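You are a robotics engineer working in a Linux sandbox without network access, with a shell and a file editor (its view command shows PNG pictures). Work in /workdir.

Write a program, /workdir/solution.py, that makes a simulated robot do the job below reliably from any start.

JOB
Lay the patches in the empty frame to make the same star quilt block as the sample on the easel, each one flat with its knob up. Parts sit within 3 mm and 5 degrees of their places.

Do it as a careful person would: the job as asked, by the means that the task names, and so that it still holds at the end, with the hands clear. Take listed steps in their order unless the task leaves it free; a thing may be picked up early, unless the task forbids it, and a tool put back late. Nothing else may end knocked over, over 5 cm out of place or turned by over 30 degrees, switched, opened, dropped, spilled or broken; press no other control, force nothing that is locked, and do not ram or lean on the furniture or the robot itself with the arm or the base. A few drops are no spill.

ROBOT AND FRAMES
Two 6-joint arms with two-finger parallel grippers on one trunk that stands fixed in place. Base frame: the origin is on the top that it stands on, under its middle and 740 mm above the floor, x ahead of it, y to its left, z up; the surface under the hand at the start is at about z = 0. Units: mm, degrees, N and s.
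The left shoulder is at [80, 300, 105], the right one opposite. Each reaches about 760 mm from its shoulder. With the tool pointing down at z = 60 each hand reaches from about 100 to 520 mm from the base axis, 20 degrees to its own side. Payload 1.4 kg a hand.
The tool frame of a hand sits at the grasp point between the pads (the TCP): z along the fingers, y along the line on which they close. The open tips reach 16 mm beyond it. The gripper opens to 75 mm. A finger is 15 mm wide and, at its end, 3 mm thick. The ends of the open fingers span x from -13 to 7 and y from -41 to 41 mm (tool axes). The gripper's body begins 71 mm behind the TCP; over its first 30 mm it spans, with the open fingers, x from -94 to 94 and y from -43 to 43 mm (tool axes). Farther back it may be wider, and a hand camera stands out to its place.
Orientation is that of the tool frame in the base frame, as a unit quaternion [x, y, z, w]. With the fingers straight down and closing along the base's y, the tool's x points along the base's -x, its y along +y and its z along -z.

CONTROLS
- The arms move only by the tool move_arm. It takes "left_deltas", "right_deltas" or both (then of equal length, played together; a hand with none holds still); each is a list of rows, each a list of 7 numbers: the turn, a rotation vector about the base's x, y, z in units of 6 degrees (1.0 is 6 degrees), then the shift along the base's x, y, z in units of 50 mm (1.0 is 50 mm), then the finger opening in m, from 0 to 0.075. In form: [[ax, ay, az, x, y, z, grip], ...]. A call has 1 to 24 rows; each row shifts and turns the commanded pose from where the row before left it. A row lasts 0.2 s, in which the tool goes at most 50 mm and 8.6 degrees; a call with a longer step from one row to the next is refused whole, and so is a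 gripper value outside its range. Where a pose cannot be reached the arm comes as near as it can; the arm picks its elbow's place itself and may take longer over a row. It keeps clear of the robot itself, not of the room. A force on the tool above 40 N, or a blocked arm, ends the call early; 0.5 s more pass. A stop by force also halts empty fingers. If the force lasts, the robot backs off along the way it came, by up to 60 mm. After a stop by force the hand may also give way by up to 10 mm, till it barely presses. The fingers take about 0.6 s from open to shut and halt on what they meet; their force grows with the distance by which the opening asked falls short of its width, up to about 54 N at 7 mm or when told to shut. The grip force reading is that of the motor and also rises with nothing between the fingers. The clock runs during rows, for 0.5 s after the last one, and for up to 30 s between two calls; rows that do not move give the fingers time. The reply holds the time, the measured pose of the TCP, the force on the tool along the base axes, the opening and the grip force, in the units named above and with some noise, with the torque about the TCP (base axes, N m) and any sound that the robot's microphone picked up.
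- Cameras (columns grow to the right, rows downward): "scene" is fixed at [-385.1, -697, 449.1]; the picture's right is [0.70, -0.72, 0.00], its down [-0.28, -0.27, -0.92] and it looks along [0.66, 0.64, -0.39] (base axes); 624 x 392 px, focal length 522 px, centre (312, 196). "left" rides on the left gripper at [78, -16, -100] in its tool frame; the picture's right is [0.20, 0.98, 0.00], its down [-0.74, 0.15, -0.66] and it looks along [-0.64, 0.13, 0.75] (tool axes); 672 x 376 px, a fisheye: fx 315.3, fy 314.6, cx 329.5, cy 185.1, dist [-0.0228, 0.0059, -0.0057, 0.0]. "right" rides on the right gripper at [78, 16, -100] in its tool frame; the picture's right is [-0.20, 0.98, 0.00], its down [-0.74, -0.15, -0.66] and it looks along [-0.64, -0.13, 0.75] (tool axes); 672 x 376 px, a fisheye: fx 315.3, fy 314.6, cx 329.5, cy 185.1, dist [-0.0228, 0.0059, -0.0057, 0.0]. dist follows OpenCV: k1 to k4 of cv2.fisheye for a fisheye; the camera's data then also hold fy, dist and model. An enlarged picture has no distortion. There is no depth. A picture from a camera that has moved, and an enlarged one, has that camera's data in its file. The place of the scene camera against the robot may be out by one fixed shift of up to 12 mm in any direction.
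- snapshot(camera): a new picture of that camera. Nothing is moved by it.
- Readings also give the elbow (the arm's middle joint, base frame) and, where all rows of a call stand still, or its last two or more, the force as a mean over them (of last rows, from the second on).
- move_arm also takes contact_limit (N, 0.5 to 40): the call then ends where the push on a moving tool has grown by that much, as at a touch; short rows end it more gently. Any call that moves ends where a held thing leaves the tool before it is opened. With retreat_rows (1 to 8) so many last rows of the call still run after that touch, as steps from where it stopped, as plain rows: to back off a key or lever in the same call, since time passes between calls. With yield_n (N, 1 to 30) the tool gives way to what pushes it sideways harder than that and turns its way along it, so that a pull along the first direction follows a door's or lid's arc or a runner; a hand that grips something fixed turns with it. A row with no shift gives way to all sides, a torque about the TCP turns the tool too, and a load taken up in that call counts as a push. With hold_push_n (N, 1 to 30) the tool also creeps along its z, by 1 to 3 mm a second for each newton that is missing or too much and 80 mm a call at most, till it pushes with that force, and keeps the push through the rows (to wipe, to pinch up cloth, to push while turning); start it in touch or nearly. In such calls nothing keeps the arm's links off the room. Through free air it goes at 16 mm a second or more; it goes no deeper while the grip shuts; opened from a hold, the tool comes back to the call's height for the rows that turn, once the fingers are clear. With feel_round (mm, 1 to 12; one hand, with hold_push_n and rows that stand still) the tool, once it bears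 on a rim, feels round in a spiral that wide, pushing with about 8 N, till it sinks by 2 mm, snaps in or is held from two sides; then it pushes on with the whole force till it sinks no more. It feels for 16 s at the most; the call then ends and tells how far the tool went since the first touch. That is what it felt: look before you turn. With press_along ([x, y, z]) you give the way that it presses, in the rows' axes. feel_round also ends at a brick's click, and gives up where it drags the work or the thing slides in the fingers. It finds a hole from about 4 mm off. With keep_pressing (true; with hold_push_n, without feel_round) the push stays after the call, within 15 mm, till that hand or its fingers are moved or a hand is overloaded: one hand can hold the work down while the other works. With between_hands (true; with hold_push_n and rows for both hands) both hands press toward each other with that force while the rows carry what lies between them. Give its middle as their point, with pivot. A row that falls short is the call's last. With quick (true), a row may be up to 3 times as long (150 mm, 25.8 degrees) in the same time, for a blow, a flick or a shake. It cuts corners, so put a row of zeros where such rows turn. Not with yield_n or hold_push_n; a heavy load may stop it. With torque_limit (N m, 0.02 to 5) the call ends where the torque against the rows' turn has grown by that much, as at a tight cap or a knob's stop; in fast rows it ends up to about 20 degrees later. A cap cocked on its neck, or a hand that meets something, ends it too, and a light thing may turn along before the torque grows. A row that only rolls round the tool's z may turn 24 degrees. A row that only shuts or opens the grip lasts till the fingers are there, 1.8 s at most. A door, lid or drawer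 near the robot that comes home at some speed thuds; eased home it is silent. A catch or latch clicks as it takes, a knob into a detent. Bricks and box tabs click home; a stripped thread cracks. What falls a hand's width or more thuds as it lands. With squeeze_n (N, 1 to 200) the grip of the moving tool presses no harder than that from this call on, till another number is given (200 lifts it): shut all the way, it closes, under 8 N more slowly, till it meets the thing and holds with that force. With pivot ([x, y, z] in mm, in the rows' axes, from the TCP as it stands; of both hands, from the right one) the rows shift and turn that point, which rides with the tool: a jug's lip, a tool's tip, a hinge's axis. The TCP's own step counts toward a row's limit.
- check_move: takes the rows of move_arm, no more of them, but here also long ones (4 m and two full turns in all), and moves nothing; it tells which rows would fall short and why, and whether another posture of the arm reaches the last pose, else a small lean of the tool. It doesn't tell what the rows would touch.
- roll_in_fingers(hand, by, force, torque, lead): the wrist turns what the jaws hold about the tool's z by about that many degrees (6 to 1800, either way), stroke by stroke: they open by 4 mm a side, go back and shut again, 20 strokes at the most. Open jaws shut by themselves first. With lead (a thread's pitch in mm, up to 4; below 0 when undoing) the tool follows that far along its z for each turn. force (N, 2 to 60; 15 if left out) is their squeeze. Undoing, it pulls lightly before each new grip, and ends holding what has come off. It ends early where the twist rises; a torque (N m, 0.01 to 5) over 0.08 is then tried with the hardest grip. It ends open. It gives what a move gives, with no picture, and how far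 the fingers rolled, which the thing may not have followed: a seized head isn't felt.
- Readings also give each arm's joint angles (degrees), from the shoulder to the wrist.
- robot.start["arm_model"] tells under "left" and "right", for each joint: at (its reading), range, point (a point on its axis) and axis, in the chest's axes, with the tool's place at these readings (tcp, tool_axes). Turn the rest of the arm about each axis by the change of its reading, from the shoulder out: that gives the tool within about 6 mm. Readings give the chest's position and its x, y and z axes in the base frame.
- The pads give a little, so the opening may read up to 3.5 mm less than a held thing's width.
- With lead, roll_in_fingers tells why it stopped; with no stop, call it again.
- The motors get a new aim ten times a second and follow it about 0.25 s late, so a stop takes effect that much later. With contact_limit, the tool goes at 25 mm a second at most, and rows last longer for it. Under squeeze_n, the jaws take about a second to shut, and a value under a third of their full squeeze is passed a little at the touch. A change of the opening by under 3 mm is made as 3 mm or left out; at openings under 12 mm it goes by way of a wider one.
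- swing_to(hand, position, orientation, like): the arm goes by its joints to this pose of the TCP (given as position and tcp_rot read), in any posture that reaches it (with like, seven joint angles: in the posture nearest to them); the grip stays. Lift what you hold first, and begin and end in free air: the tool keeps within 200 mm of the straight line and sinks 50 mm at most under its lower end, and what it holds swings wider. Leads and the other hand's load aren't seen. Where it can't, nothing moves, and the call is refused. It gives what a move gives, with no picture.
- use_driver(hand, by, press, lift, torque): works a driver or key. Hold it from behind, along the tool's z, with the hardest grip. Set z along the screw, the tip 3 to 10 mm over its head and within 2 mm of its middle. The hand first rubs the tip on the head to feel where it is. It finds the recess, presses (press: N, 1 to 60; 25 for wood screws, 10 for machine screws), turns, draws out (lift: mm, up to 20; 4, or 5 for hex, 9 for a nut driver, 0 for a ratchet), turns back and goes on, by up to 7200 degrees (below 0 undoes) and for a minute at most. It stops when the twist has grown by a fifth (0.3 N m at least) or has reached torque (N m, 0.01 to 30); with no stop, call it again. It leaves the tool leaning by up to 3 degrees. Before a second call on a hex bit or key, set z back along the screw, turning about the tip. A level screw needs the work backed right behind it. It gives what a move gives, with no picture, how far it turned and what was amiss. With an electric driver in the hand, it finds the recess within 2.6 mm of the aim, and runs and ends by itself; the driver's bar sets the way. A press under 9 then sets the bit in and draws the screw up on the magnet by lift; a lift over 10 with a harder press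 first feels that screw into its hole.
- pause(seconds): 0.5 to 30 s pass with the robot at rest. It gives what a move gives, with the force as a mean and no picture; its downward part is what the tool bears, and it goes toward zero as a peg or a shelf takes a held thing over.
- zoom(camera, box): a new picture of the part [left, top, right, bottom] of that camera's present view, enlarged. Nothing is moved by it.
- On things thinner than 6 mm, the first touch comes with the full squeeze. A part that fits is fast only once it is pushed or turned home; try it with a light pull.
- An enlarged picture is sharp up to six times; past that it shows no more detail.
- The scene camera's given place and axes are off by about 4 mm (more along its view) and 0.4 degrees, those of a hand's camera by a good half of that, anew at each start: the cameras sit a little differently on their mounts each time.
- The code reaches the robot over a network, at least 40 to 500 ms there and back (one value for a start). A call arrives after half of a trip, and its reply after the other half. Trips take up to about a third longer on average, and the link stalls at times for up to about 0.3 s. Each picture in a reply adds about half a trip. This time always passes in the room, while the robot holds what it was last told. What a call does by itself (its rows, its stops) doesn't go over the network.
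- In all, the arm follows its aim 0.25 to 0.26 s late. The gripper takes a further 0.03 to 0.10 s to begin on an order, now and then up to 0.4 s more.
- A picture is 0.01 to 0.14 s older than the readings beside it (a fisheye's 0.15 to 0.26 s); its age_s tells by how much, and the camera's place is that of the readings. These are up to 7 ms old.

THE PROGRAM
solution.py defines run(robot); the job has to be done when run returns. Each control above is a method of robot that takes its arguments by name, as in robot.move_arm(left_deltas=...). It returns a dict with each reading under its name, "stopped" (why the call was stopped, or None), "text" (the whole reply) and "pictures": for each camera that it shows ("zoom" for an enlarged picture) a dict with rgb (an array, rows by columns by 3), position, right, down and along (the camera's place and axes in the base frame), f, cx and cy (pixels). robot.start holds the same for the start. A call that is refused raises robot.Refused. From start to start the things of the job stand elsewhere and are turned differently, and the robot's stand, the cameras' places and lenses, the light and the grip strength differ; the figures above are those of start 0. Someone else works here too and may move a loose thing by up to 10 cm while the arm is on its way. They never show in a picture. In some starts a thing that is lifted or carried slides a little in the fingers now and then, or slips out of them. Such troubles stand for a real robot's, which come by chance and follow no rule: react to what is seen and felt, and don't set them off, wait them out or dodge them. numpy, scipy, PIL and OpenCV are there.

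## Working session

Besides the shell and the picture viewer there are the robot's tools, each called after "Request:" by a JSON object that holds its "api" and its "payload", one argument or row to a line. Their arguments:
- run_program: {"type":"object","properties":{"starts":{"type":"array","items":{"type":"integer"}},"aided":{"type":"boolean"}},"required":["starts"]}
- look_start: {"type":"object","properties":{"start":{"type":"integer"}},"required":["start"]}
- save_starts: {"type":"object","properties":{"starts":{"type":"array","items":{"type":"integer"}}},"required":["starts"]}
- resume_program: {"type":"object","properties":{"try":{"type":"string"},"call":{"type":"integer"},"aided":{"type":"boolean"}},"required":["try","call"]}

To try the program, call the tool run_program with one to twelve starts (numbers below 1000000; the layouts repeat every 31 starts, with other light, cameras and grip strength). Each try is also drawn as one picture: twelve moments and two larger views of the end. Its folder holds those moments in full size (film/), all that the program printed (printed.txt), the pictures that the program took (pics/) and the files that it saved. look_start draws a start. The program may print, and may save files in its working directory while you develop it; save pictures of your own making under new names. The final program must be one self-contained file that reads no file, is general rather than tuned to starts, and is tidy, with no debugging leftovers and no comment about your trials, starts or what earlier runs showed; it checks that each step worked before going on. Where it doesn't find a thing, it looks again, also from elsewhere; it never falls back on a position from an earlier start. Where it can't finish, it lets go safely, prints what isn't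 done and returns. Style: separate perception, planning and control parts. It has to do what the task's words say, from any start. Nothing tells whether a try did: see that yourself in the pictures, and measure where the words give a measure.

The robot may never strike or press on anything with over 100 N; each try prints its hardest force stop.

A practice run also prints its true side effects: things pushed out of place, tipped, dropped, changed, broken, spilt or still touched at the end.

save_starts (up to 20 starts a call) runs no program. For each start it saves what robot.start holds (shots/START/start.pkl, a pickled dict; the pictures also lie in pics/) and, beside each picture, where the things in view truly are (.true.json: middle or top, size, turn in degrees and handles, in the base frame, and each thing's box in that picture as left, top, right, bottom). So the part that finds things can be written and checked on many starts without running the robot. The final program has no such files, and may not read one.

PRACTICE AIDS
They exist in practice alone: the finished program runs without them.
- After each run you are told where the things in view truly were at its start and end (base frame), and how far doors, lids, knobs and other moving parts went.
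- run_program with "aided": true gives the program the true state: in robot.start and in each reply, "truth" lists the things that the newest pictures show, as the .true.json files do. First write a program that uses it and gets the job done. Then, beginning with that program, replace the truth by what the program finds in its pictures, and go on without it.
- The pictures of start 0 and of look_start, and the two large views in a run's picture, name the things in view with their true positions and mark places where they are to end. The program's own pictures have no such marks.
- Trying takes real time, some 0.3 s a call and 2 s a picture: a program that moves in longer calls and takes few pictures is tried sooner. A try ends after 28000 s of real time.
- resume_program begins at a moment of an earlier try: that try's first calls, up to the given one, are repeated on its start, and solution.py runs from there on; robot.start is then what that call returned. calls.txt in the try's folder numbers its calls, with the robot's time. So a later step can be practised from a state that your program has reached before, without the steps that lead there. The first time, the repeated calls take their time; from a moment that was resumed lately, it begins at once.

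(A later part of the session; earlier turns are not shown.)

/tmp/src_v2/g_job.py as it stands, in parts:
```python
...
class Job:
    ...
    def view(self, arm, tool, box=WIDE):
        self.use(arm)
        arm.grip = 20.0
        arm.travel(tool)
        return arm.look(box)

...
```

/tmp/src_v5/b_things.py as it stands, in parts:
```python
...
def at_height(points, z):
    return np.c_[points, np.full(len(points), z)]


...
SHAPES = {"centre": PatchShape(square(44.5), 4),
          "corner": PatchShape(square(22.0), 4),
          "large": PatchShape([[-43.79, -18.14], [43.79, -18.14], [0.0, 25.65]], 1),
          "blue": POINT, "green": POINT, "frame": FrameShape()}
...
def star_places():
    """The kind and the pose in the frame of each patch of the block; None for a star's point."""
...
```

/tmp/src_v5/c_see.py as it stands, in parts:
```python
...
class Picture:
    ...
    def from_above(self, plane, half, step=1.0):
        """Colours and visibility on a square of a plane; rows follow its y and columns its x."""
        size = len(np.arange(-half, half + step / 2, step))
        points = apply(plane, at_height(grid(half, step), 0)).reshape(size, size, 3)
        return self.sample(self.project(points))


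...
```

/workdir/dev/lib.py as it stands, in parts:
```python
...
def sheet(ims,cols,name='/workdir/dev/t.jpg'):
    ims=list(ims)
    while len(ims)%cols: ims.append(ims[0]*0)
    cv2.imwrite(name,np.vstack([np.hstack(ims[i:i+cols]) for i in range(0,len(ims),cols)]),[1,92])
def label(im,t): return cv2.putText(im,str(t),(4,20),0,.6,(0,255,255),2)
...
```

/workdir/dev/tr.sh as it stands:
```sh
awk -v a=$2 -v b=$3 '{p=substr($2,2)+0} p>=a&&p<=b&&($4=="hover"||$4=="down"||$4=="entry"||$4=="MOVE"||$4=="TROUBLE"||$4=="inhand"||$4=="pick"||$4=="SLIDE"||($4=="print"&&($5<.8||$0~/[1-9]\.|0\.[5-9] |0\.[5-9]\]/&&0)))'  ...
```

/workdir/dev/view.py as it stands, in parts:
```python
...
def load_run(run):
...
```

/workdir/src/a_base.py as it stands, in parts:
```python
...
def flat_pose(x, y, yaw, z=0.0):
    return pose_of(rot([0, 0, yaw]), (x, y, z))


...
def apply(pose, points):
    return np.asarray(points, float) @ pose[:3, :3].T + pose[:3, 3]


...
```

```bash
cd /workdir; cat src/c_see.py
```

```text
# ======================================================================================
# Perception: pictures, and fitting a shape to its edges
# ======================================================================================

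# Hue and its tolerance in degrees, then the least and the greatest strength of the tint.
COLOURS = {"centre": (30, 20, 0.3, 9), "corner": (84, 18, 0.17, 9), "large": (0, 180, 0, 0.22),
           "blue": (268, 35, 0.2, 9), "green": (140, 28, 0.18, 9), "knob": (58, 34, 0.1, 9),
           "wood": (65, 7, 0.14, 9), "frame": (54, 18, 0.22, 9), "any": (0, 180, 0.2, 9)}


class Picture:
    """An undistorted picture of a hand camera, with the camera's pose as read and as believed."""

    def __init__(self, shot, arm, tool, opening):
        self.lab = cv2.cvtColor(shot["rgb"].astype(np.float32) / 255, cv2.COLOR_RGB2LAB)
        self.lab = cv2.GaussianBlur(self.lab, (0, 0), 0.7)
        self.cast = np.zeros(2)
        tints = self.tints(self.lab[::8, ::8].reshape(-1, 3))
        self.cast = np.median(tints[np.linalg.norm(tints, axis=1) < 0.3], axis=0)
        self.focal = shot["f"]
        self.centre = np.array([shot["cx"], shot["cy"]]) - 0.5
        axes = Rotation.from_matrix(np.c_[shot["right"], shot["down"], shot["along"]])
        self.read = self.pose = pose_of(axes.as_matrix(), shot["position"])
        self.arm, self.joints, self.reading = arm, arm.solve(tool), tool
        self.hidden = np.zeros(self.lab.shape[:2], np.uint8)
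        for side, part in itertools.product((-1, 1), FINGER):
            self.hide(apply(tool, (part + [0, opening / 2, 0]) * [1, side, 1]))
        self.hide(apply(tool, HAND_BODY))
        self.recalibrate()

    def recalibrate(self):
        self.pose = self.arm.camera_pose(self.joints, self.read)
        self.tool = self.arm.correction(self.joints) @ self.reading

    @property
    def eye(self):
        return self.pose[:3, 3]

    def tints(self, colours):
        """Colourfulness as a 2-vector that does not depend on brightness or the camera's cast."""
        return colours[..., 1:] / (colours[..., :1] + 16) - self.cast

    def has_colour(self, colours, name, faint=False):
        tints = self.tints(colours)
        hue, width, weakest, strongest = COLOURS[name]
        strength = np.linalg.norm(tints, axis=-1)
        off = abs(wrap(np.arctan2(tints[..., 1], tints[..., 0]) / DEG - hue, 360))
        weakest = 0.5 * weakest if faint else weakest
        return (off <= width) & (strength >= weakest) & (strength < strongest)

    def to_camera(self, points):
        return (points - self.eye) @ self.pose[:3, :3]

    def project(self, points):
        seen = self.to_camera(points)
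        return self.focal * seen[..., :2] / np.maximum(seen[..., 2:], 1.0) + self.centre

    def hide(self, corners):
        hull = cv2.convexHull(self.project(corners).round().astype(np.int32))
        cv2.fillConvexPoly(self.hidden, hull, 1)

    def sample(self, pixels):
        """The colours at these pixels, and which of them are in the picture and not hidden."""
        flat = pixels.reshape(-1, pixels.shape[-2], 2).astype(np.float32)
        colours = cv2.remap(self.lab, flat, None, cv2.INTER_LINEAR, borderMode=cv2.BORDER_REPLICATE)
        hidden = cv2.remap(self.hidden, flat, None, cv2.INTER_NEAREST, borderValue=1)
        return colours.reshape(*pixels.shape[:-1], 3), hidden.reshape(pixels.shape[:-1]) == 0

    def colours_at(self, points, things=()):
        """The colours of those points that are in plain view."""
        if not len(points):
            return np.zeros((0, 3))
        colours, shown = self.sample(self.project(points))
        return colours[shown & ~covered(self.eye, points, things)]

    def from_above(self, plane, half, step=1.0):
        """Colours and visibility on a square of a plane; rows follow its y and columns its x."""
        size = len(np.arange(-half, half + step / 2, step))
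        points = apply(plane, at_height(grid(half, step), 0)).reshape(size, size, 3)
        return self.sample(self.project(points))


def covered(eye, points, things):
    """Which points lie behind a solid of these things, seen from the eye."""
    result = np.zeros(len(points), bool)
    rays = (points - eye) / np.linalg.norm(points - eye, axis=1)[:, None]
    for thing in things:
        aside = np.linalg.norm(np.cross(rays, thing.pose[:3, 3] - eye), axis=1)
        near = np.flatnonzero(aside < thing.shape.radius + 2)
        local = inverse(thing.pose)
        start = apply(local, points[near])
        way = apply(local, eye) - start
        for solid in thing.shape.solids if len(near) else ():
            gap, rate = solid[:, 3] - start @ solid[:, :3].T, way @ solid[:, :3].T
            crossing = gap / np.where(abs(rate) < 1e-9, 1e-9, rate)
            enters = np.where(rate <= -1e-9, crossing, 0).max(1)
            leaves = np.where(rate > -1e-9, crossing, 1).min(1)
            result[near] |= leaves - enters > 0.004
    return result


OUTLINE, CREASE, FOOT = range(3)


def edge_points(eye, thing, others):
    """Wall, role, place, outward direction and visibility of points along a thing's edges."""
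    shape, local_eye, lines = thing.shape, apply(inverse(thing.pose), eye), []
    for wall, (start, end, normal, foot) in enumerate(shape.walls):
        length = np.linalg.norm(end - start)
        shares = np.linspace(1.5, length - 1.5, int(np.clip(length / 2, 20, 70))) / length
        line = start + shares[:, None] * (end - start)
        # The edges are rounded: each is seen where the line of sight grazes it.
        sight = np.array([(local_eye[:2] - start) @ normal, local_eye[2] - shape.top])
        grazed = np.array([sight[1], -sight[0]]) / np.linalg.norm(sight)
        seen = [(OUTLINE, shape.top - shape.rounding, grazed)] if sight[0] <= 0 else [
            (CREASE, shape.top - shape.rounding, [0.7, 0.7]), (FOOT, foot + shape.rounding, grazed)]
        for role, z, (out, up) in seen:
            points = at_height(line + shape.rounding * (out - 1) * normal, z + shape.rounding * up)
            lines.append(np.c_[np.tile([wall, role, *normal, 0], (len(line), 1)), points])
    lines = np.vstack(lines)
    points, outward = apply(thing.pose, lines[:, 5:]), lines[:, 2:5] @ thing.pose[:3, :3].T
    shown = ~covered(eye, points + 0.8 * outward, [thing]) & ~covered(eye, points, others)
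    if thing.kind == "frame":
        # A patch beside a rail stands higher, and its edge outshines the rail's.
        for other in others:
            shown &= outside_by(other.shape.outline, apply(inverse(other.pose), points)) > 4
    return lines[:, 0].astype(int), lines[:, 1].astype(int), points, outward, shown


class Edges:
    """Points on the visible edges of things that move as one with the first of them."""

    def __init__(self, picture, parts, others):
        each = [edge_points(picture.eye, part, [o for o in (*parts, *others) if o is not part])
                for part in parts]
        wall, self.role, points, outward, shown = map(np.concatenate, zip(*each))
        self.part = np.repeat(np.arange(len(parts)), [len(lines[0]) for lines in each])
        self.wall, self.local = wall + 8 * self.part, apply(inverse(parts[0].pose), points)
        up = parts[0].pose[:3, 2]
        pixels = picture.project(points)
        along = picture.project(points + np.cross(up, outward)) - pixels
        normals = along[:, ::-1] * [1, -1] / (np.linalg.norm(along, axis=1)[:, None] + 1e-9)
        across = ((picture.project(points + outward) - pixels) * normals).sum(1)
        self.normals = normals * np.sign(across)[:, None]
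        self.side_width = abs(((picture.project(points + 6 * up) - pixels) * normals).sum(1))
        shown &= picture.sample(pixels)[1] & (picture.to_camera(points)[:, 2] > 20)
        self.shown = shown[(self.role != FOOT) & (self.part == 0)].mean()
        for name in ("part", "wall", "role", "local", "normals", "side_width"):
            setattr(self, name, getattr(self, name)[shown])
        self.picture = picture
        self.move_to(parts[0].pose)

    def move_to(self, pose):
        """Set the points' pixels, and their slopes: pixels along the normal per step of the pose."""
        picture, points = self.picture, apply(pose, self.local)
        seen = picture.to_camera(points)
        self.pixels = picture.project(points)
        self.scale = picture.focal / seen[:, 2]
        depth = -(self.normals * seen[:, :2]).sum(1) / seen[:, 2]
        shift = (np.c_[self.normals, depth] * self.scale[:, None]) @ picture.pose[:3, :3].T
        self.slopes = np.c_[shift, np.cross(points - pose[:3, 3], shift)]

    def profiles(self, offsets):
        """Colours across each edge at these pixel offsets, and which of them are in plain view."""
        across = self.pixels[:, None] + offsets[..., None] * self.normals[:, None]
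        along = (self.normals[:, ::-1] * [1, -1] * np.maximum(0.5 * self.scale, 1)[:, None])[:, None]
        colours, shown = self.picture.sample(across)
        mean = (colours + sum(self.picture.sample(across + k * along)[0] for k in (-1, 1))) / 3
        return mean, cv2.erode(shown.astype(np.uint8), np.ones((1, 5), np.uint8)) > 0


def likeness(colours, samples):
    """How well colours match a set of sample colours."""
    weights = np.array([1 / 6.0, 1 / 3.0, 1 / 3.0], np.float32)
    a, b = (colours * weights).reshape(-1, 3), (samples[::len(samples) // 100 + 1] * weights)
    squares = (a ** 2).sum(1)[:, None] + (b ** 2).sum(1) - 2 * a @ b.T
    return (1 / (1 + np.maximum(squares, 0) / 3) ** 3).mean(1).reshape(colours.shape[:-1])


def doubt(across, height, tilt, turn, ray=None, depth=0.0):
    """A covariance for a step of a pose: level and upright mm, degrees, and mm along a ray."""
    spread = np.diag(np.square([across, across, height, tilt * DEG, tilt * DEG, turn * DEG]) + 1e-10)
    if ray is not None:
        spread[:3, :3] += np.outer(ray, ray) * depth ** 2 / (ray @ ray)
    return spread


@dataclass
class Fit:
    pose: np.ndarray
    information: np.ndarray   # what the edges alone tell about a step of the pose
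    support: float            # the share of the visible outline that lies on an edge
    shown: float              # the share of the outline that is in view


def align(picture, parts, spread, others):
    """Search the poses that the spread allows for the best match of edges and colours."""
    edges, half = Edges(picture, parts, others), 30
    if len(edges.local) < 12:
        return None
    index = np.arange(-half, half + 1)
    reach = 2.5 * np.sqrt(np.einsum("ij,jk,ik->i", edges.slopes, spread, edges.slopes)) + 4
    step = np.maximum(reach / half, 0.4)
    colours, shown = edges.profiles(index * step[:, None])
    outer, odds = edges.role != CREASE, np.zeros(shown.shape)
    for number, part in enumerate(parts):
        own = edges.part == number
        face = picture.colours_at(apply(part.pose, part.shape.face), [*parts, *others])
        if part.kind == "frame":
            face = face[picture.has_colour(face, "frame")]
        around = colours[own, -10::3][shown[own, -10::3]]
        if min(len(face), len(around)) >= 5:
            inside, outside = (likeness(colours[own], samples) + 1e-4 for samples in (face, around))
            odds[own] = np.clip(np.log(inside / outside) / 2, -1, 1)
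    odds *= shown * (step / edges.scale)[:, None]
    intrudes = np.cumsum(np.minimum(odds, 0), 1)
    spills = np.cumsum(np.maximum(odds, 0)[:, ::-1], 1)[:, ::-1]
    region = intrudes * (edges.role != FOOT)[:, None] - spills * outer[:, None]
    change = np.linalg.norm(np.gradient(colours, axis=1), axis=2) * shown
    change /= np.minimum(step, 1.5)[:, None]
    evidence = change / (change + 3.0) + 0.5 * np.maximum(region, -4.0)

    # Many random poses slide toward the nearest evidence, which is sharpened as they go.
    rng, rows = np.random.default_rng(0), np.arange(len(evidence))
    root = np.linalg.cholesky(spread)
    slopes = edges.slopes @ root / step[:, None]
    appeal = np.exp(5 * (evidence - evidence.max(1, keepdims=True))) + 1e-6
    tries = np.zeros((1, 6))

    def columns():
        return np.clip(np.rint(tries @ slopes.T).astype(int) + half, 0, 2 * half)

    for blur, fresh in ((7.0, 40), (4.0, 80), (2.5, 160), (1.5, 0), (1.0, 0)):
        tries = np.vstack([tries, 1.2 * rng.standard_normal((fresh, 6))])
        kernel = np.exp(-0.5 * ((index[:, None] - index) / blur) ** 2)
        wanted = (appeal * index) @ kernel / (appeal @ kernel)
        gain = np.linalg.solve(slopes.T @ slopes + 2 * blur ** 2 * np.eye(6), slopes.T)
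        for _ in range(4):
            tries = wanted[rows, columns()] @ gain.T
    smooth = cv2.GaussianBlur(evidence, (0, 0), 0.7, sigmaY=1e-3)
    score = smooth[rows, columns()].sum(1) - 0.7 * (tries ** 2).sum(1)
    return nudged(parts[0].pose, root @ tries[score.argmax()])


def refine(picture, parts, prior, spread, others):
    """Settle a nearly right pose on the nearest edges, to a fraction of a pixel."""
    edges, pose = Edges(picture, parts, others), parts[0].pose
    if len(edges.local) < 12:
        return None
    offsets, rows = np.arange(-10, 11) * 0.5, np.arange(len(edges.local))
    line, top = edges.wall * 3 + edges.role, edges.role != FOOT
    per_line = np.bincount(line)[line]
    stiffness = np.linalg.inv(spread)
    for width in (2.0, 1.5, 1.2):
        colours, shown = edges.profiles(np.tile(offsets, (len(rows), 1)))
        change = np.linalg.norm(np.gradient(colours, axis=1), axis=2)
        # A top ends where its colour is first left; the far side of a seam does not count.
        away = np.linalg.norm(colours - colours[:, 1:4].mean(1, keepdims=True), axis=2)
        change[top] = np.maximum(np.gradient(away, axis=1), 0.01)[top]
        # Blur mixes light, not lightness, so the true edge lies toward the brighter side.
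        light = colours[..., 0] + 16
        change *= 2 * shown * light / light.mean(1, keepdims=True)
        before, here, after = change[:, :-2], change[:, 1:-1], change[:, 2:]
        peaks = (here > before) & (here >= after) & (before > 0) & (after > 0)
        nearest = (peaks * here * np.exp(-0.5 * (offsets[1:-1] / width) ** 2)).argmax(1)
        a, b, c = before[rows, nearest], here[rows, nearest], after[rows, nearest]
        found = offsets[nearest + 1] + np.clip(0.25 * (a - c) / (a - 2 * b + c - 1e-9), -0.5, 0.5)
        strength = peaks[rows, nearest] * b ** 2 / (b ** 2 + 1.5 ** 2)
        # A side seen nearly edge-on merges its two edges into one.
        clear = np.where(edges.role == OUTLINE, 1, np.clip(edges.side_width / 4, 0.1, 1))
        weight = strength * clear * 20.0 / np.maximum(per_line, 15)
        step, offset = np.zeros(6), difference(pose, prior)
        for _ in range(4):
            miss = found - edges.slopes @ step
            weighted = edges.slopes.T * weight / (1 + (2 * miss / width) ** 2) ** 2
            information = weighted @ edges.slopes
            step = np.linalg.solve(information + stiffness, weighted @ found - stiffness @ offset)
        pose = nudged(pose, step)
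        edges.move_to(pose)
    on_edge = (strength > 0.3) & (abs(found - edges.slopes @ step) < 0.8 + 0.15 * edges.scale)
    tops = np.bincount(edges.wall, top)
    hits = np.maximum(np.bincount(edges.wall, on_edge & top), np.bincount(edges.wall, on_edge & ~top))
    return Fit(pose, information, np.minimum(hits, tops).sum() / max(tops.sum(), 1), edges.shown)


def fit(picture, thing, spread, others=(), riders=()):
    """Where the picture shows a thing that is believed to be at its pose, or None.

    Riders lie on the thing and help to place it; others only hide parts of it."""
    def placed(pose):
        move = pose @ inverse(thing.pose)
        return [Thing(part.kind, move @ part.pose) for part in (thing, *riders)]

    pose = thing.pose
    for share in (1.0, 0.5, 0.1):
        pose = align(picture, placed(pose), share * spread, others)
        if pose is None:
            return None
    found = refine(picture, placed(pose), thing.pose, spread, others)
    if support_of(found) < 0.8:
        found = max(found, refine(picture, placed(thing.pose), thing.pose, spread, others),
                    key=support_of)
    return found


def support_of(found):
    return found.support if found else 0.0


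def fit_knob(picture, patch, reach=5.0, step=0.25):
    """Where a level patch is by its knob's silhouette, for when its own edges lie in dark seams."""
    top = patch.pose @ flat_pose(0, 0, 0, KNOB_TOP - 0.3)
    eye, half = apply(inverse(top), picture.eye), reach + 20
    shrink = eye[2] / (eye[2] + KNOB_TOP - THICKNESS)
    foot = eye[:2] * (1 - shrink)
    length = np.linalg.norm(foot)
    colours, shown = picture.from_above(top, half, step)
    if length > 18:
        return None
    image = np.dstack([40 * np.log(colours[..., 0] + 16), 60 * picture.tints(colours)])
    dy, dx = np.gradient(cv2.GaussianBlur(np.float32(image), (0, 0), 1.0), step, axis=(0, 1))
    side = foot[::-1] * [1, -1] / length
    marks = [((KNOB_RADIUS - 0.2) * out, out) for out in circle(1.0, 36)]
    marks += [(foot + shrink * KNOB_RADIUS * out, out) for out in circle(1.0, 36) if out @ foot > 0]
    marks += [(share * foot + KNOB_RADIUS * (1 - share * (1 - shrink)) * out, out)
              for share in np.arange(1, length) / length for out in (side, -side)]
    in_view = np.mean([shown[tuple(((half + place[::-1]) / step).astype(int))] for place, _ in marks])
    score, size = 0, int(2 * reach / step) + 1
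    for place, (x, y) in marks:
        across, along = (np.linalg.norm(change, axis=2) for change in (dx * x + dy * y, dx * y - dy * x))
        edge = np.float32(np.maximum(across - along, 0) / (across + 6) * shown)
        score = score + cv2.getRectSubPix(edge, (size, size), tuple((half + place) / step))
    _, best, _, place = cv2.minMaxLoc(score / len(marks))
    pose = patch.pose @ flat_pose(*(np.array(place) * step - reach), 0)
    return Fit(pose, None, min(best / (0.35 * in_view + 1e-6), 1.0), in_view ** 2)


def with_knob_rim(picture, found, spread, reach=1.4, step=0.1):
    """A fit's pose, made surer by the knob's far rim, which shows even between the fingers."""
    eye = apply(inverse(found.pose), picture.eye)
    rim = found.pose @ flat_pose(0, 0, np.arctan2(-eye[1], -eye[0]), KNOB_TOP)
    rim = rim @ flat_pose(KNOB_RIM, 0, 0)
    colours = picture.from_above(rim, reach, step)[0].mean(0)
    change = np.gradient(np.c_[30 * np.log(colours[:, 0] + 16), colours[:, 1:]], axis=0)
    miss = np.linalg.norm(change, axis=1).argmax() * step - reach
    if abs(miss) > reach - 1.5 * step:
        return found.pose
    across = rim[:3, :3] @ [1, 0, np.hypot(*eye[:2]) / (eye[2] - KNOB_TOP)]
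    slopes = np.r_[across, np.cross(rim[:3, 3] - found.pose[:3, 3], across)]
    gain = np.linalg.solve(found.information + np.linalg.inv(spread), slopes)
    return nudged(found.pose, gain * miss / (slopes @ gain + 0.25 ** 2))


def pattern_of(picture, patch):
    """The print on a patch's face, free of broad shading, on a grid; zero where it is hidden."""
    points = at_height(grid(patch.shape.radius, 1.0), THICKNESS)
    placed = apply(patch.pose, points)
    colours, shown = picture.sample(picture.project(placed))
    shown &= (outside_by(patch.shape.outline, points) < -1.5) & ~covered(picture.eye, placed, [patch])
    size = int(len(points) ** 0.5)
    light, shown = np.log(colours[:, 0] + 16).reshape(size, size), np.float32(shown).reshape(size, size)
    broad = cv2.GaussianBlur(light * shown, (0, 0), 2.5) / (cv2.GaussianBlur(shown, (0, 0), 2.5) + 1e-6)
    return (light - broad) * shown


def has_moved(picture, patch, pattern, limit):
    """Whether the print on its face lies more than so many mm from where the pose has it."""
    def match(step):
        now = pattern_of(picture, Thing(patch.kind, patch.pose @ flat_pose(*step)))
        return (now * pattern).sum() / (np.linalg.norm(now) * np.linalg.norm(pattern) + 1e-9)

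    steps = np.diag([1.0, 1.0, 3 * DEG])
    here, ahead, behind = match(np.zeros(3)), *np.array([[match(s), match(-s)] for s in steps]).T
    peak = (ahead - behind) / np.maximum(2 * (2 * here - ahead - behind), 1e-3)
    #D note('print', here, peak)
    return here < 0.55 or np.linalg.norm(peak) > limit
```

```bash
cd /workdir; sh dev/tr.sh 028_start135 124 175; cat dev/view.py; cat dev/cmp.py
```

```text
p124 down [ 0.7 0.2 0.8 0.4 -0. -0.1]
p125 MOVE green left 9.35 [421. 147.1] [378. 64.] relay lean -0.00
p126 pick ([-0.5 -1. 0.4 -0.2 -0.2 0.2] 1.00 0.74)
p127 inhand ([ 1.3 -0.3 1.1 -0.3 -0.9 0.1] 0.85 0.57)
p128 MOVE green right 0.05 [377.9 63.8] [-31.8 -58.2] lay lean -0.00
p129 pick ([-0.1 -0.1 2.1 -0.2 0.1 0. ] 1.00 0.78)
p130 inhand ([-1.2 0.7 0.2 0.5 -0.1 0. ] 0.97 0.51)
p130 entry [-0.5 -0.5 0. 0. 0. 0. ] 1.06
p131 inhand ([-0.6 0. -0.1 0.1 -0.1 -1.1] 0.80 0.56)
p132 hover [-0.2 0.3 0.5 0.1 0.1 0.2]
p133 down [-0.6 -0.7 1.1 -0.3 0.2 -0.3]
p134 MOVE blue right 18.27 [ 139.4 -344.5] [ 154. -480.] relay lean -25.00
p135 pick ([-1.8 1.4 1.5 0.1 0. 0.2] 1.00 0.97)
p136 inhand ([-0.9 -0.7 1.2 -0.5 -0. 0.4] 0.91 0.64)
p137 print 0.66 [-0. -0.9 -0.9]
p137 inhand ([-0.2 -0.1 0. 0. -0. -0.5] 0.93 0.64)
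p137 MOVE blue right 0.00 [ 153.1 -480.5] [ 31.8 -58.2] lay lean -0.00
p138 pick ([ 0.2 0.8 1.8 0.1 -0.2 -1.2] 1.00 0.86)
p139 inhand ([-0.4 0.1 -0. -0.2 -0.2 -0. ] 0.98 0.71)
p139 entry [ 0.6 -0.4 0. 0. 0. 0. ] 0.84
p140 inhand ([ 0. -0. 0.1 -0.1 0. -1.3] 0.98 0.74)
p141 hover [ 0.1 0. 0.9 -0.2 0.2 0.1]
p142 down [ 0.2 0.1 1.2 0.1 -0.3 -0. ]
"""view.py RUN cols size idx...  : pictures of a run with the fitted things drawn"""
exec(open('/workdir/dev/lib.py').read())
def load_run(run):
    d=glob.glob(f'/workdir/runs/{run}*')[0]; D=pickle.load(open(d+'/dev.pkl','rb'))
    files=sorted(glob.glob(d+'/pics/*zoom.png'),key=lambda f:int(f.split('/')[-1].split('_')[0]))
    def pic(i):
        m=D['pics'][i]; arm=Kinematics(D['start'],m['hand']); arm.errors=np.r_[m['errors'],0,0][:18]; arm.hand=m['hand']
        rgb=cv2.imread(files[i+len(files)-len(D['pics']) if D.get('resumed') else i])[...,::-1]
        P=Picture(dict(m['shot'],rgb=rgb),arm,m['tool'],m['opening']); P.rgb=rgb; P.truth=m['truth']; P.call=m['call']
        P.things=[Thing(k,P.pose@T) for n,k,T in D['shows'] if n==i]
        return P
    return D,pic
if __name__=='__main__':
    D,pic=load_run(sys.argv[1]); cols,size=int(sys.argv[2]),int(sys.argv[3]); idx=[]
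    for a in sys.argv[4:]: idx+=list(range(*map(int,a.split(':')))) if ':' in a else [int(a)]
    ims=[]
    for i in idx:
        P=pic(i); im=draw(P,P.things); im=cv2.resize(im,(size,size*im.shape[0]//im.shape[1]),interpolation=cv2.INTER_AREA)
        pad=np.zeros((size,size,3),np.uint8); pad[:im.shape[0]]=im[:size]; ims.append(label(pad,i))
    sheet(ims,cols)
"""cmp.py RUNGLOB: the sample beside the finished block"""
import sys,re; A=sys.argv[1:]; sys.argv=['x']; exec(open('/workdir/dev/view.py').read().split("if __name__")[0])
ims=[]; S=int(A[1]) if len(A)>1 else 150
def flat(P,T):
    c,_=P.from_above(T,115,.5); return cv2.resize(np.ascontiguousarray((cv2.cvtColor(c,cv2.COLOR_LAB2BGR)*255).astype(np.uint8).transpose(1,0,2)[::-1,::-1]),(S,S),interpolation=cv2.INTER_AREA)
for d in sorted(glob.glob(f'/workdir/runs/{A[0]}*')):
    D,pic=load_run(d[14:]); i=int(re.findall(r'p(\d+) \d+s\] sample',open(d+'/notes.txt').read())[-1]); P=pic(i)
    ims.append(label(flat(P,raised(read_sample(P)[0],0)@flat_pose(0,0,0,16)),d.split('start')[1]))
    B=[k for k in D['keep'] if k[0]=='block'][-1]; ps=[pic(j) for j in range(B[1]-4,B[1]+1)]; ps=[P for P in ps if P.things]
    P=max(ps,key=lambda P:P.from_above(raised(P.things[0].pose,16),100,4)[1].mean()); ims.append(flat(P,raised(P.things[0].pose,16)))
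sheet(ims,8)
```

```bash
cd /workdir; export OMP_NUM_THREADS=1 OPENBLAS_NUM_THREADS=1; tail -n 60 runs/028_start135/notes.txt | cut -c1-220; python3 dev/view.py 028_start135 4 380 132 133 134 142 143 144 145 146; ls runs/028_start135; cat dev/lib.py
```

```text
[453 p137 1046s] send right 30 [ 0.1  0.4  0.4  0.   0.2 -0.4] 25.60 None ()
[454 p137 1048s] send right 30 [ 0.8 -1.3  3.  -0.4  0.2 -0.6] 25.60 None ()
[455 p138 1048s] pick ([ 0.2  0.8  1.8  0.1 -0.2 -1.2] 1.00 0.86)
[456 p138 1051s] send right 4 [-0.2 -0.4  1.8 -0.4  0.1 -0.6] 25.60 None ()
[456 p138 1051s] settle [ 0.8  0.3 -0.1 -0.  -0.5 -0.5]
[457 p138 1053s] send right 7 [-0.1 -0.8  1.2 -0.1  0.3 -0.8] 25.60 None ()
[458 p138 1055s] send right 3 [ 0.4 -1.   1.3 -0.4  0.1 -0.9] 11.80 None ()
[459 p138 1057s] send right 4 [ 0.5  0.3 -0.4 -0.1  0.3 -0.8] 11.80 None ()
[460 p139 1057s] inhand ([-0.4  0.1 -0.  -0.2 -0.2 -0. ] 0.98 0.71)
[460 p139 1057s] entry [ 0.6 -0.4  0.   0.   0.   0. ] 0.84
[461 p139 1064s] send right 34 [-0.2 -0.8 -0.4 -0.2 -0.2 -1.2] 11.80 None ()
[462 p139 1067s] send right 34 [-0.5 -0.9  0.4 -0.1 -0.2 -1.2] 11.80 None ()
[463 p140 1067s] print 0.86 [-0.2 -0.2 -0.4]
[463 p140 1067s] inhand ([ 0.  -0.   0.1 -0.1  0.  -1.3] 0.98 0.74)
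[463 p140 1067s] frame ([ 0.3  0.4 -0.   0.1  0.1  0. ] 0.91 0.23)
[464 p140 1070s] send right 6 [ 0.9 -0.5  1.7 -0.  -0.4 -1.1] 11.80 None ()
[464 p140 1070s] settle [-1.   0.2  0.  -0.4  0.5  0.4]
[465 p140 1072s] send right 5 [ 0.4 -0.4  0.8  0.1 -0.5 -1. ] 11.80 None ()
[465 p140 1072s] settle [ 0.2 -0.   0.9 -0.2  0.1  0. ]
[466 p141 1072s] print 0.99 [ 0.  -0.  -0.1]
[466 p141 1072s] frame ([ 0.1  0.6 -0.1  0.1  0.2  0.1] 0.88 0.21)
[466 p141 1072s] hover [ 0.1  0.   0.9 -0.2  0.2  0.1]
[467 p141 1075s] send right 6 [ 0.8 -0.7  3.8  0.2 -0.7 -1. ] 11.80 None ()
[468 p142 1075s] print 0.99 [ 0.  -0.  -0.1]
[468 p142 1075s] frame ([ 0.4  0.3 -0.1  0.1  0.2  0. ] 0.87 0.20)
[468 p142 1075s] down [ 0.2  0.1  1.2  0.1 -0.3 -0. ]
[469 p142 1077s] send right 3 [ 0.6 -0.1  3.6 -0.1 -0.5 -1.1] 22.60 None ()
[470 p142 1080s] send right 6 [ 0.2  1.2 -2.  -0.1  0.1 -1. ] 22.60 None ()
[471 p143 1080s] frame ([ 0.1  0.7  0.3 -0.   0.2  0.1] 0.90 0.23)
[471 p143 1080s] laid ([ 0.2 -0.   0.   0.   0.   0. ] 1.00 1.00)
[472 p143 1084s] send right 9 [ 0.2 -0.3 -1.2 -0.  -0.  -0.9] 19.80 None ()
[473 p144 1084s] frame ([0.7 0.7 0.1 0.1 0.  0.2] 0.98 0.45)
[474 p144 1091s] send right 22 [-0.1 -0.1 -1.1  0.4  0.2 -1.2] 19.80 None ()
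[475 p145 1091s] frame ([ 0.5  0.1  0.1 -0.1  0.3  0. ] 0.98 0.43)
[476 p145 1099s] send right 40 [ 0.4 -0.2 -0.7 -0.4 -0.1 -0.5] 19.80 None ()
[477 p145 1103s] send right 40 [ 1.4 -0.7  1.  -0.3  0.2 -0.6] 19.80 None ()
[478 p146 1103s] frame ([-0.2 -0.2 -0.7 -0.1  0.3 -0.1] 0.97 0.43)
[479 p146 1109s] send right 13 [-1.2 -0.3  0.2 -0.1  0.2 -1.2] 19.80 None ()
[480 p147 1109s] frame ([ 0.4 -0.2 -0.1 -0.2 -0.   0.2] 0.98 0.44)
[481 p147 1117s] send right 24 [ 0.9 -0.4 -0.   0.  -0.1 -1.1] 19.80 None ()
[482 p148 1117s] frame ([0.6 0.5 0.2 0.1 0.2 0.1] 0.98 0.44)
[482 p148 1117s] inspect centre [0.4 0.2] (([0.2 0.  0.1] 1.00) ([-0.  -0.   0.1] 0.99) ([-0.  0.  0.] 0.98) ([0.1 0.1 0.1] 1.00) ([-0.  -0.1  0.1] 0.99))
[482 p148 1117s] inspect corner [0.5 0.8] (([ 0.1 -0.1 -0.3] 1.00) ([-0.1  0.  -0.1] 1.00) ([-0.  -0.  -0.2] 1.00) ([ 0.  -0.1 -0.1] 1.00) ([ 0.3 -0.   0.1] 0.96))
[482 p148 1117s] inspect large [0.8 0.8] (([ 0.1 -0.  -0. ] 0.85) ([ 0.2 -0.1  0.1] 0.99) ([ 0.2 -0.  -0. ] 0.97) ([0.1 0.1 0. ] 0.95) ([ 0.1 -0.2 -0.1] 0.93))
[482 p148 1117s] inspect green [ 0.7 -0. ] (([ 0.2  0.  -0. ] 1.00) ([ 0.  -0.2  0. ] 1.00) ([ 0.  -0.2 -0. ] 0.96) ([ 0.2  0.3 -0. ] 1.00))
[482 p148 1117s] inspect blue [0.6 0.5] (([-0.3 -0.5  0. ] 0.99) ([-0.  -0.2  0. ] 1.00) ([-0.5  0.   0. ] 1.00) ([ 0.2 -0.5  0. ] 1.00))
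[482 p148 1117s] inspect corner [-0.8  0.9] (([-0.1 -0.  -0.1] 1.00) ([-0.   0.  -0.2] 1.00) ([-0.  -0.   0.1] 1.00) ([-0.   0.1 -0. ] 1.00))
[482 p148 1117s] inspect large [-0.1  0.8] (([0.1 0.1 0. ] 0.96) ([-0.2  0.1  0.1] 0.00) ([-0.1  0.2  0.1] 0.97) ([-0.  0.  0.] 1.00) ([-0.1  0.2  0.1] 0.88))
[482 p148 1117s] inspect green [0.3 0. ] (([0. 0. 0.] 0.90) ([-0.2 -0.3  0. ] 0.89) ([-0.2 -0.3  0. ] 1.00) ([ 0.  -0.2  0. ] 1.00) ([0. 0. 0.] 0.99))
[482 p148 1117s] inspect blue [-1.  -0.6] (([ 0.2  0.3 -0. ] 1.00) ([-0.3  0.2  0. ] 1.00) ([-0.2 -0.   0. ] 1.00) ([-0.   0.7  0. ] 1.00))
[482 p148 1117s] inspect corner [-1.  -0.9] (([ 0.  0. -0.] 1.00) ([-0.   0.1  0. ] 1.00) ([ 0.1 -0.1 -0. ] 0.93) ([ 0.  -0.  -0.2] 1.00) ([0. 0. 0.] 1.00))
[482 p148 1117s] inspect large [-0.7  0.1] (([ 0.  -0.1 -0.1] 1.00) ([-0.3  0.1 -0.1] 0.94) ([-0.2 -0.1 -0.1] 0.96) ([-0.1 -0.1 -0.1] 0.96) ([-0.  -0.1 -0.1] 0.99))
[482 p148 1117s] inspect green [ 0.9 -1. ] (([0.3 0.2 0. ] 1.00) ([0.  0.2 0. ] 1.00) ([-0.  0.  0.] 1.00) ([0. 0. 0.] 1.00) ([-0.  0.  0.] 1.00))
[482 p148 1117s] inspect blue [ 0.3 -0.3] (([-0.2 -0.3  0. ] 1.00) ([-0.5 -0.   0. ] 1.00) ([-0.5 -0.5  0. ] 1.00) ([-0.3  0.2  0. ] 1.00))
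[482 p148 1117s] inspect corner [ 0.7 -0.8] (([ 0.1  0.1 -0.2] 1.00) ([ 0.1  0.  -0.2] 1.00) ([ 0.  -0.  -0.2] 1.00) ([ 0.2  0.  -0.1] 1.00))
[482 p148 1117s] inspect large [ 1.3 -0.8] (([-0.  -0.1 -0. ] 0.96) ([ 0.  -0.1  0. ] 0.99) ([-0.1 -0.2 -0. ] 0.93) ([-0.1 -0.1  0. ] 0.00) ([ 0.1 -0.1  0. ] 0.98))
[482 p148 1117s] inspect green [-0.7 -1.4] (([-0.  -0.2  0. ] 1.00) ([-0.5 -0.2  0. ] 1.00) ([-0.3 -0.5  0. ] 1.00) ([-0.2  0.   0. ] 1.00))
[482 p148 1117s] inspect blue [ 1.5 -0.3] (([-0.3 -0.2  0. ] 1.00) ([-0.5  0.   0. ] 1.00) ([-0. -0.  0.] 1.00) ([-0.5 -0.2  0. ] 1.00))
[482 p148 1117s] BLOCK ([0.4 0.2] [0.5 0.8] [0.9 0.8] [ 0.7 -0. ] [0.6 0.2] [-0.9  0.9] [-0.1  1. ] [ 0.3 -0.1] [-1.  -0.3] [-1.  -0.9] [-0.8  0. ] [ 0.9 -1. ] [ 0.1 -0.3] [ 0.8 -0.8] [ 1.3 -0.9] [-0.9 -1.7] [ 1.2 -0.3])
[483 p148 1125s] send right 23 [ 0.5 -0.8 -0.2 -0.1 -0.2 -0.7] 19.80 None ()
calls.txt
dev.pkl
film
film.png
notes.txt
pics
printed.txt
solution.py
import pickle,glob,cv2,numpy as np,sys,os,time
np.set_printoptions(suppress=True,precision=2,linewidth=200)
for _f in sorted(glob.glob('/workdir/src/[a-z]_*.py')): exec(compile(open(_f).read(),_f,'exec'))
def tool_of(r,h): return pose_of(Rotation.from_quat(r[h+'_tcp_rot']).as_matrix(),r[h+'_position'])
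def load_survey(s):
    d=f'/workdir/runs/010_start{s}'; model,chest,log=pickle.load(open(d+'/log.pkl','rb'))
    arms={h:Kinematics({'arm_model':model,'chest position':chest},h) for h in HANDS}
    for h in HANDS: arms[h].hand=h
    pics=[];truth={}
    for (h,q,p,tr,tool),f in zip(log,sorted(glob.glob(d+'/pics/*zoom.png'))):
        p=dict(p,rgb=cv2.imread(f)[...,::-1]); P=Picture(p,arms[h],tool,20); P.rgb=p['rgb']; pics.append(P)
        for t in (tr if isinstance(tr,list) else list(tr.values())[0] if tr else []): truth[(t['name'],tuple(t['centre']))]=t
    return arms,pics,list(truth.values())
def load_old(run,s=14):
    st=pickle.load(open(f'/workdir/shots/{s}/start.pkl','rb')); arm=Kinematics(st,'right')
    pics=[];last=None
    for name,k,r,cmd in pickle.load(open(f'/workdir/runs/{run}/log.pkl','rb')):
        if 'right_position' in r: last=r
        if name=='zoom':
            p=r['pictures']['zoom']; P=Picture(p,arm,tool_of(last,'right'),last['right_grip_width']); P.rgb=p['rgb']; P.truth=r.get('truth'); pics.append(P)
    return arm,pics
def draw(P,things,im=None,k=1,col=(255,0,255)):
    if im is None:
        im=cv2.resize(np.ascontiguousarray(P.rgb[...,::-1]),None,fx=k,fy=k,interpolation=cv2.INTER_CUBIC)
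        cs,_=cv2.findContours(cv2.resize(P.hidden,None,fx=k,fy=k,interpolation=0),cv2.RETR_LIST,cv2.CHAIN_APPROX_SIMPLE); cv2.drawContours(im,cs,-1,(0,255,255),1)
    for t in things:
        e=Edges(P,[t],[o for o in things if o is not t])
        for p,r in zip(e.pixels,e.role): cv2.circle(im,tuple((((p+.5)*k-.5)*16).astype(int)),12,col if r!=FOOT else (255,255,0),-1,cv2.LINE_AA,4)
        if t.kind!='frame':
            for p in P.project(apply(t.pose,at_height(circle(KNOB_RADIUS,16),KNOB_TOP))): cv2.circle(im,tuple((((p+.5)*k-.5)*16).astype(int)),10,(0,255,0),-1,cv2.LINE_AA,4)
    return im
def sheet(ims,cols,name='/workdir/dev/t.jpg'):
    ims=list(ims)
    while len(ims)%cols: ims.append(ims[0]*0)
    cv2.imwrite(name,np.vstack([np.hstack(ims[i:i+cols]) for i in range(0,len(ims),cols)]),[1,92])
def label(im,t): return cv2.putText(im,str(t),(4,20),0,.6,(0,255,255),2)
KIND={'centre patch':'centre','corner patch':'corner','large triangle patch':'large','blue point patch':'blue','green point patch':'green','empty frame':'frame'}
def true_candidates(t):
    """true poses (knob origin) that a truth entry may mean"""
    k=KIND.get(t['name'])
    if k is None: return k,[]
    x,y,z=t['centre']; yaw=t['yaw']*DEG; z0=t['foot_top_z'][0]
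    if k in('centre','corner','frame'): return k,[flat_pose(x,y,yaw,z0)]
    off={'large':(0,-3.6)}.get(k,(-8.6,-8.6)); n=2 if k=='large' else 4
    return k,[flat_pose(x,y,yaw+i*2*np.pi/n,z0)@flat_pose(*off,0) for i in range(n)]
def true_error(thing,truth):
    best=None
    for t in truth:
        k,c=true_candidates(t)
        if k!=thing.kind: continue
        for T in c:
            dy=wrap(yaw_of(thing.pose)-yaw_of(T),thing.shape.period)/DEG
            e=np.r_[thing.pose[:3,3]-T[:3,3],dy]
            if best is None or np.linalg.norm(e)<np.linalg.norm(best): best=e
    return best
def load_chart(s):
    arms,pics,truth=load_survey(s)
    E,poses,fr,pa=pickle.load(open(f'/workdir/dev/chart{s}.pkl','rb'))
    for a,e in zip(arms.values(),E): a.errors=e
    for P,T in zip(pics,poses): P.pose=T
    return arms,pics,truth,(None if fr is None else Thing('frame',fr)),[Thing(*p) for p in pa]
def mosaic(pics,things,step=2.,z=4):
    g=grid(800,step)+MAP[:2,3]; n=int(len(g)**.5); best=np.full((n,n),520.); im=np.zeros((n,n,3),np.float32)
    for P in pics:
        c,sh=P.from_above(raised(MAP,z),800,step); d=np.linalg.norm(g-P.eye[:2],axis=1).reshape(n,n)
        sh&=P.to_camera(at_height(g,0))[:,2].reshape(n,n)>10
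        m=sh&(d<best); best[m]=d[m]; im[m]=c[m]
    im=np.ascontiguousarray((cv2.cvtColor(im,cv2.COLOR_LAB2BGR)**.8*255).astype(np.uint8))
    for t in things:
        p=(apply(t.pose,at_height(t.shape.outline,0))[:,:2]-MAP[:2,3]+800)/step
        cv2.polylines(im,[(p*16).astype(np.int32)],True,(255,0,255),1,cv2.LINE_AA,4)
    return np.ascontiguousarray(im.transpose(1,0,2)[::-1,::-1][int(300/step):int(1150/step)])
```

View /workdir/dev/t.jpg

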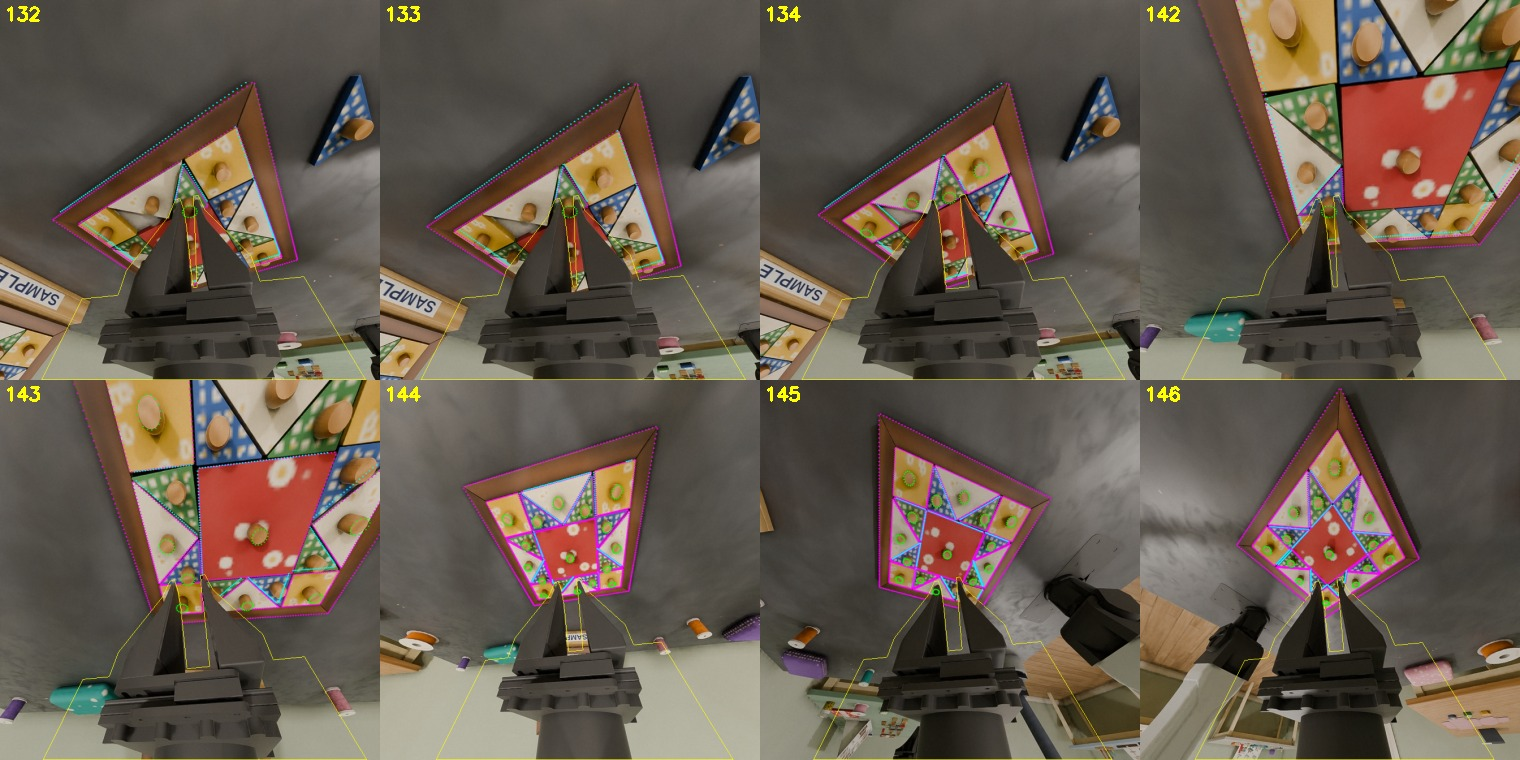

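```bash
cd /workdir; export OMP_NUM_THREADS=1 OPENBLAS_NUM_THREADS=1; cat > dev/rect.py <<'EOF'
"""rect.py RUN x y half idx... : rectified crops about a spot in the frame, with nominal outlines"""
import sys; A=sys.argv[1:]; sys.argv=['x']; exec(open('/workdir/dev/view.py').read().split("if __name__")[0])
D,pic=load_run(A[0]); x,y,half=map(float,A[1:4]); ims=[]; step=half/190
for i in map(int,A[4:]):
    P=pic(i); fr=[t for t in P.things if t.kind=='frame'][0].pose
    c,_=P.from_above(fr@flat_pose(x,y,0,16),half,step)
    im=np.ascontiguousarray((cv2.cvtColor(c,cv2.COLOR_LAB2BGR)**.7*255).astype(np.uint8))
    for k,T in star_places():
        p=(apply(T,at_height(SHAPES[k or 'blue'].outline,0))[:,:2]-[x,y]+half)/step
        cv2.polylines(im,[(p*16).astype(np.int32)],True,(255,0,255),1,cv2.LINE_AA,4)
    ims.append(label(np.ascontiguousarray(im[::-1]),i))
sheet(ims,4)
EOF
python3 dev/rect.py 028_start135 -25 -65 35 132 133 134 142 143 144 145 146 147 148; sed -n '/p133/,/p134/p' runs/028_start135/notes.txt | cut -c1-150; grep -n -i "green" runs/028_start135/printed.txt | tail
```

```text
[431 p133 991s] print 0.86 [0.1 0.4 0.7]
[431 p133 991s] frame ([ 0.4 -0.2 -0.   0.1  0.2 -0.1] 0.87 0.35)
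[431 p133 991s] down [-0.6 -0.7  1.1 -0.3  0.2 -0.3]
[432 p133 993s] send right 3 [-0.6  0.2  1.9 -0.2  0.  -1.1] 22.60 None ()
[433 p133 995s] send right 6 [-0.4  0.2 -2.1  0.1  0.2 -1. ] 22.60 None ()
[434 p134 995s] frame ([ 0.1 -0.1  0.1  0.   0.3 -0. ] 0.86 0.36)
```

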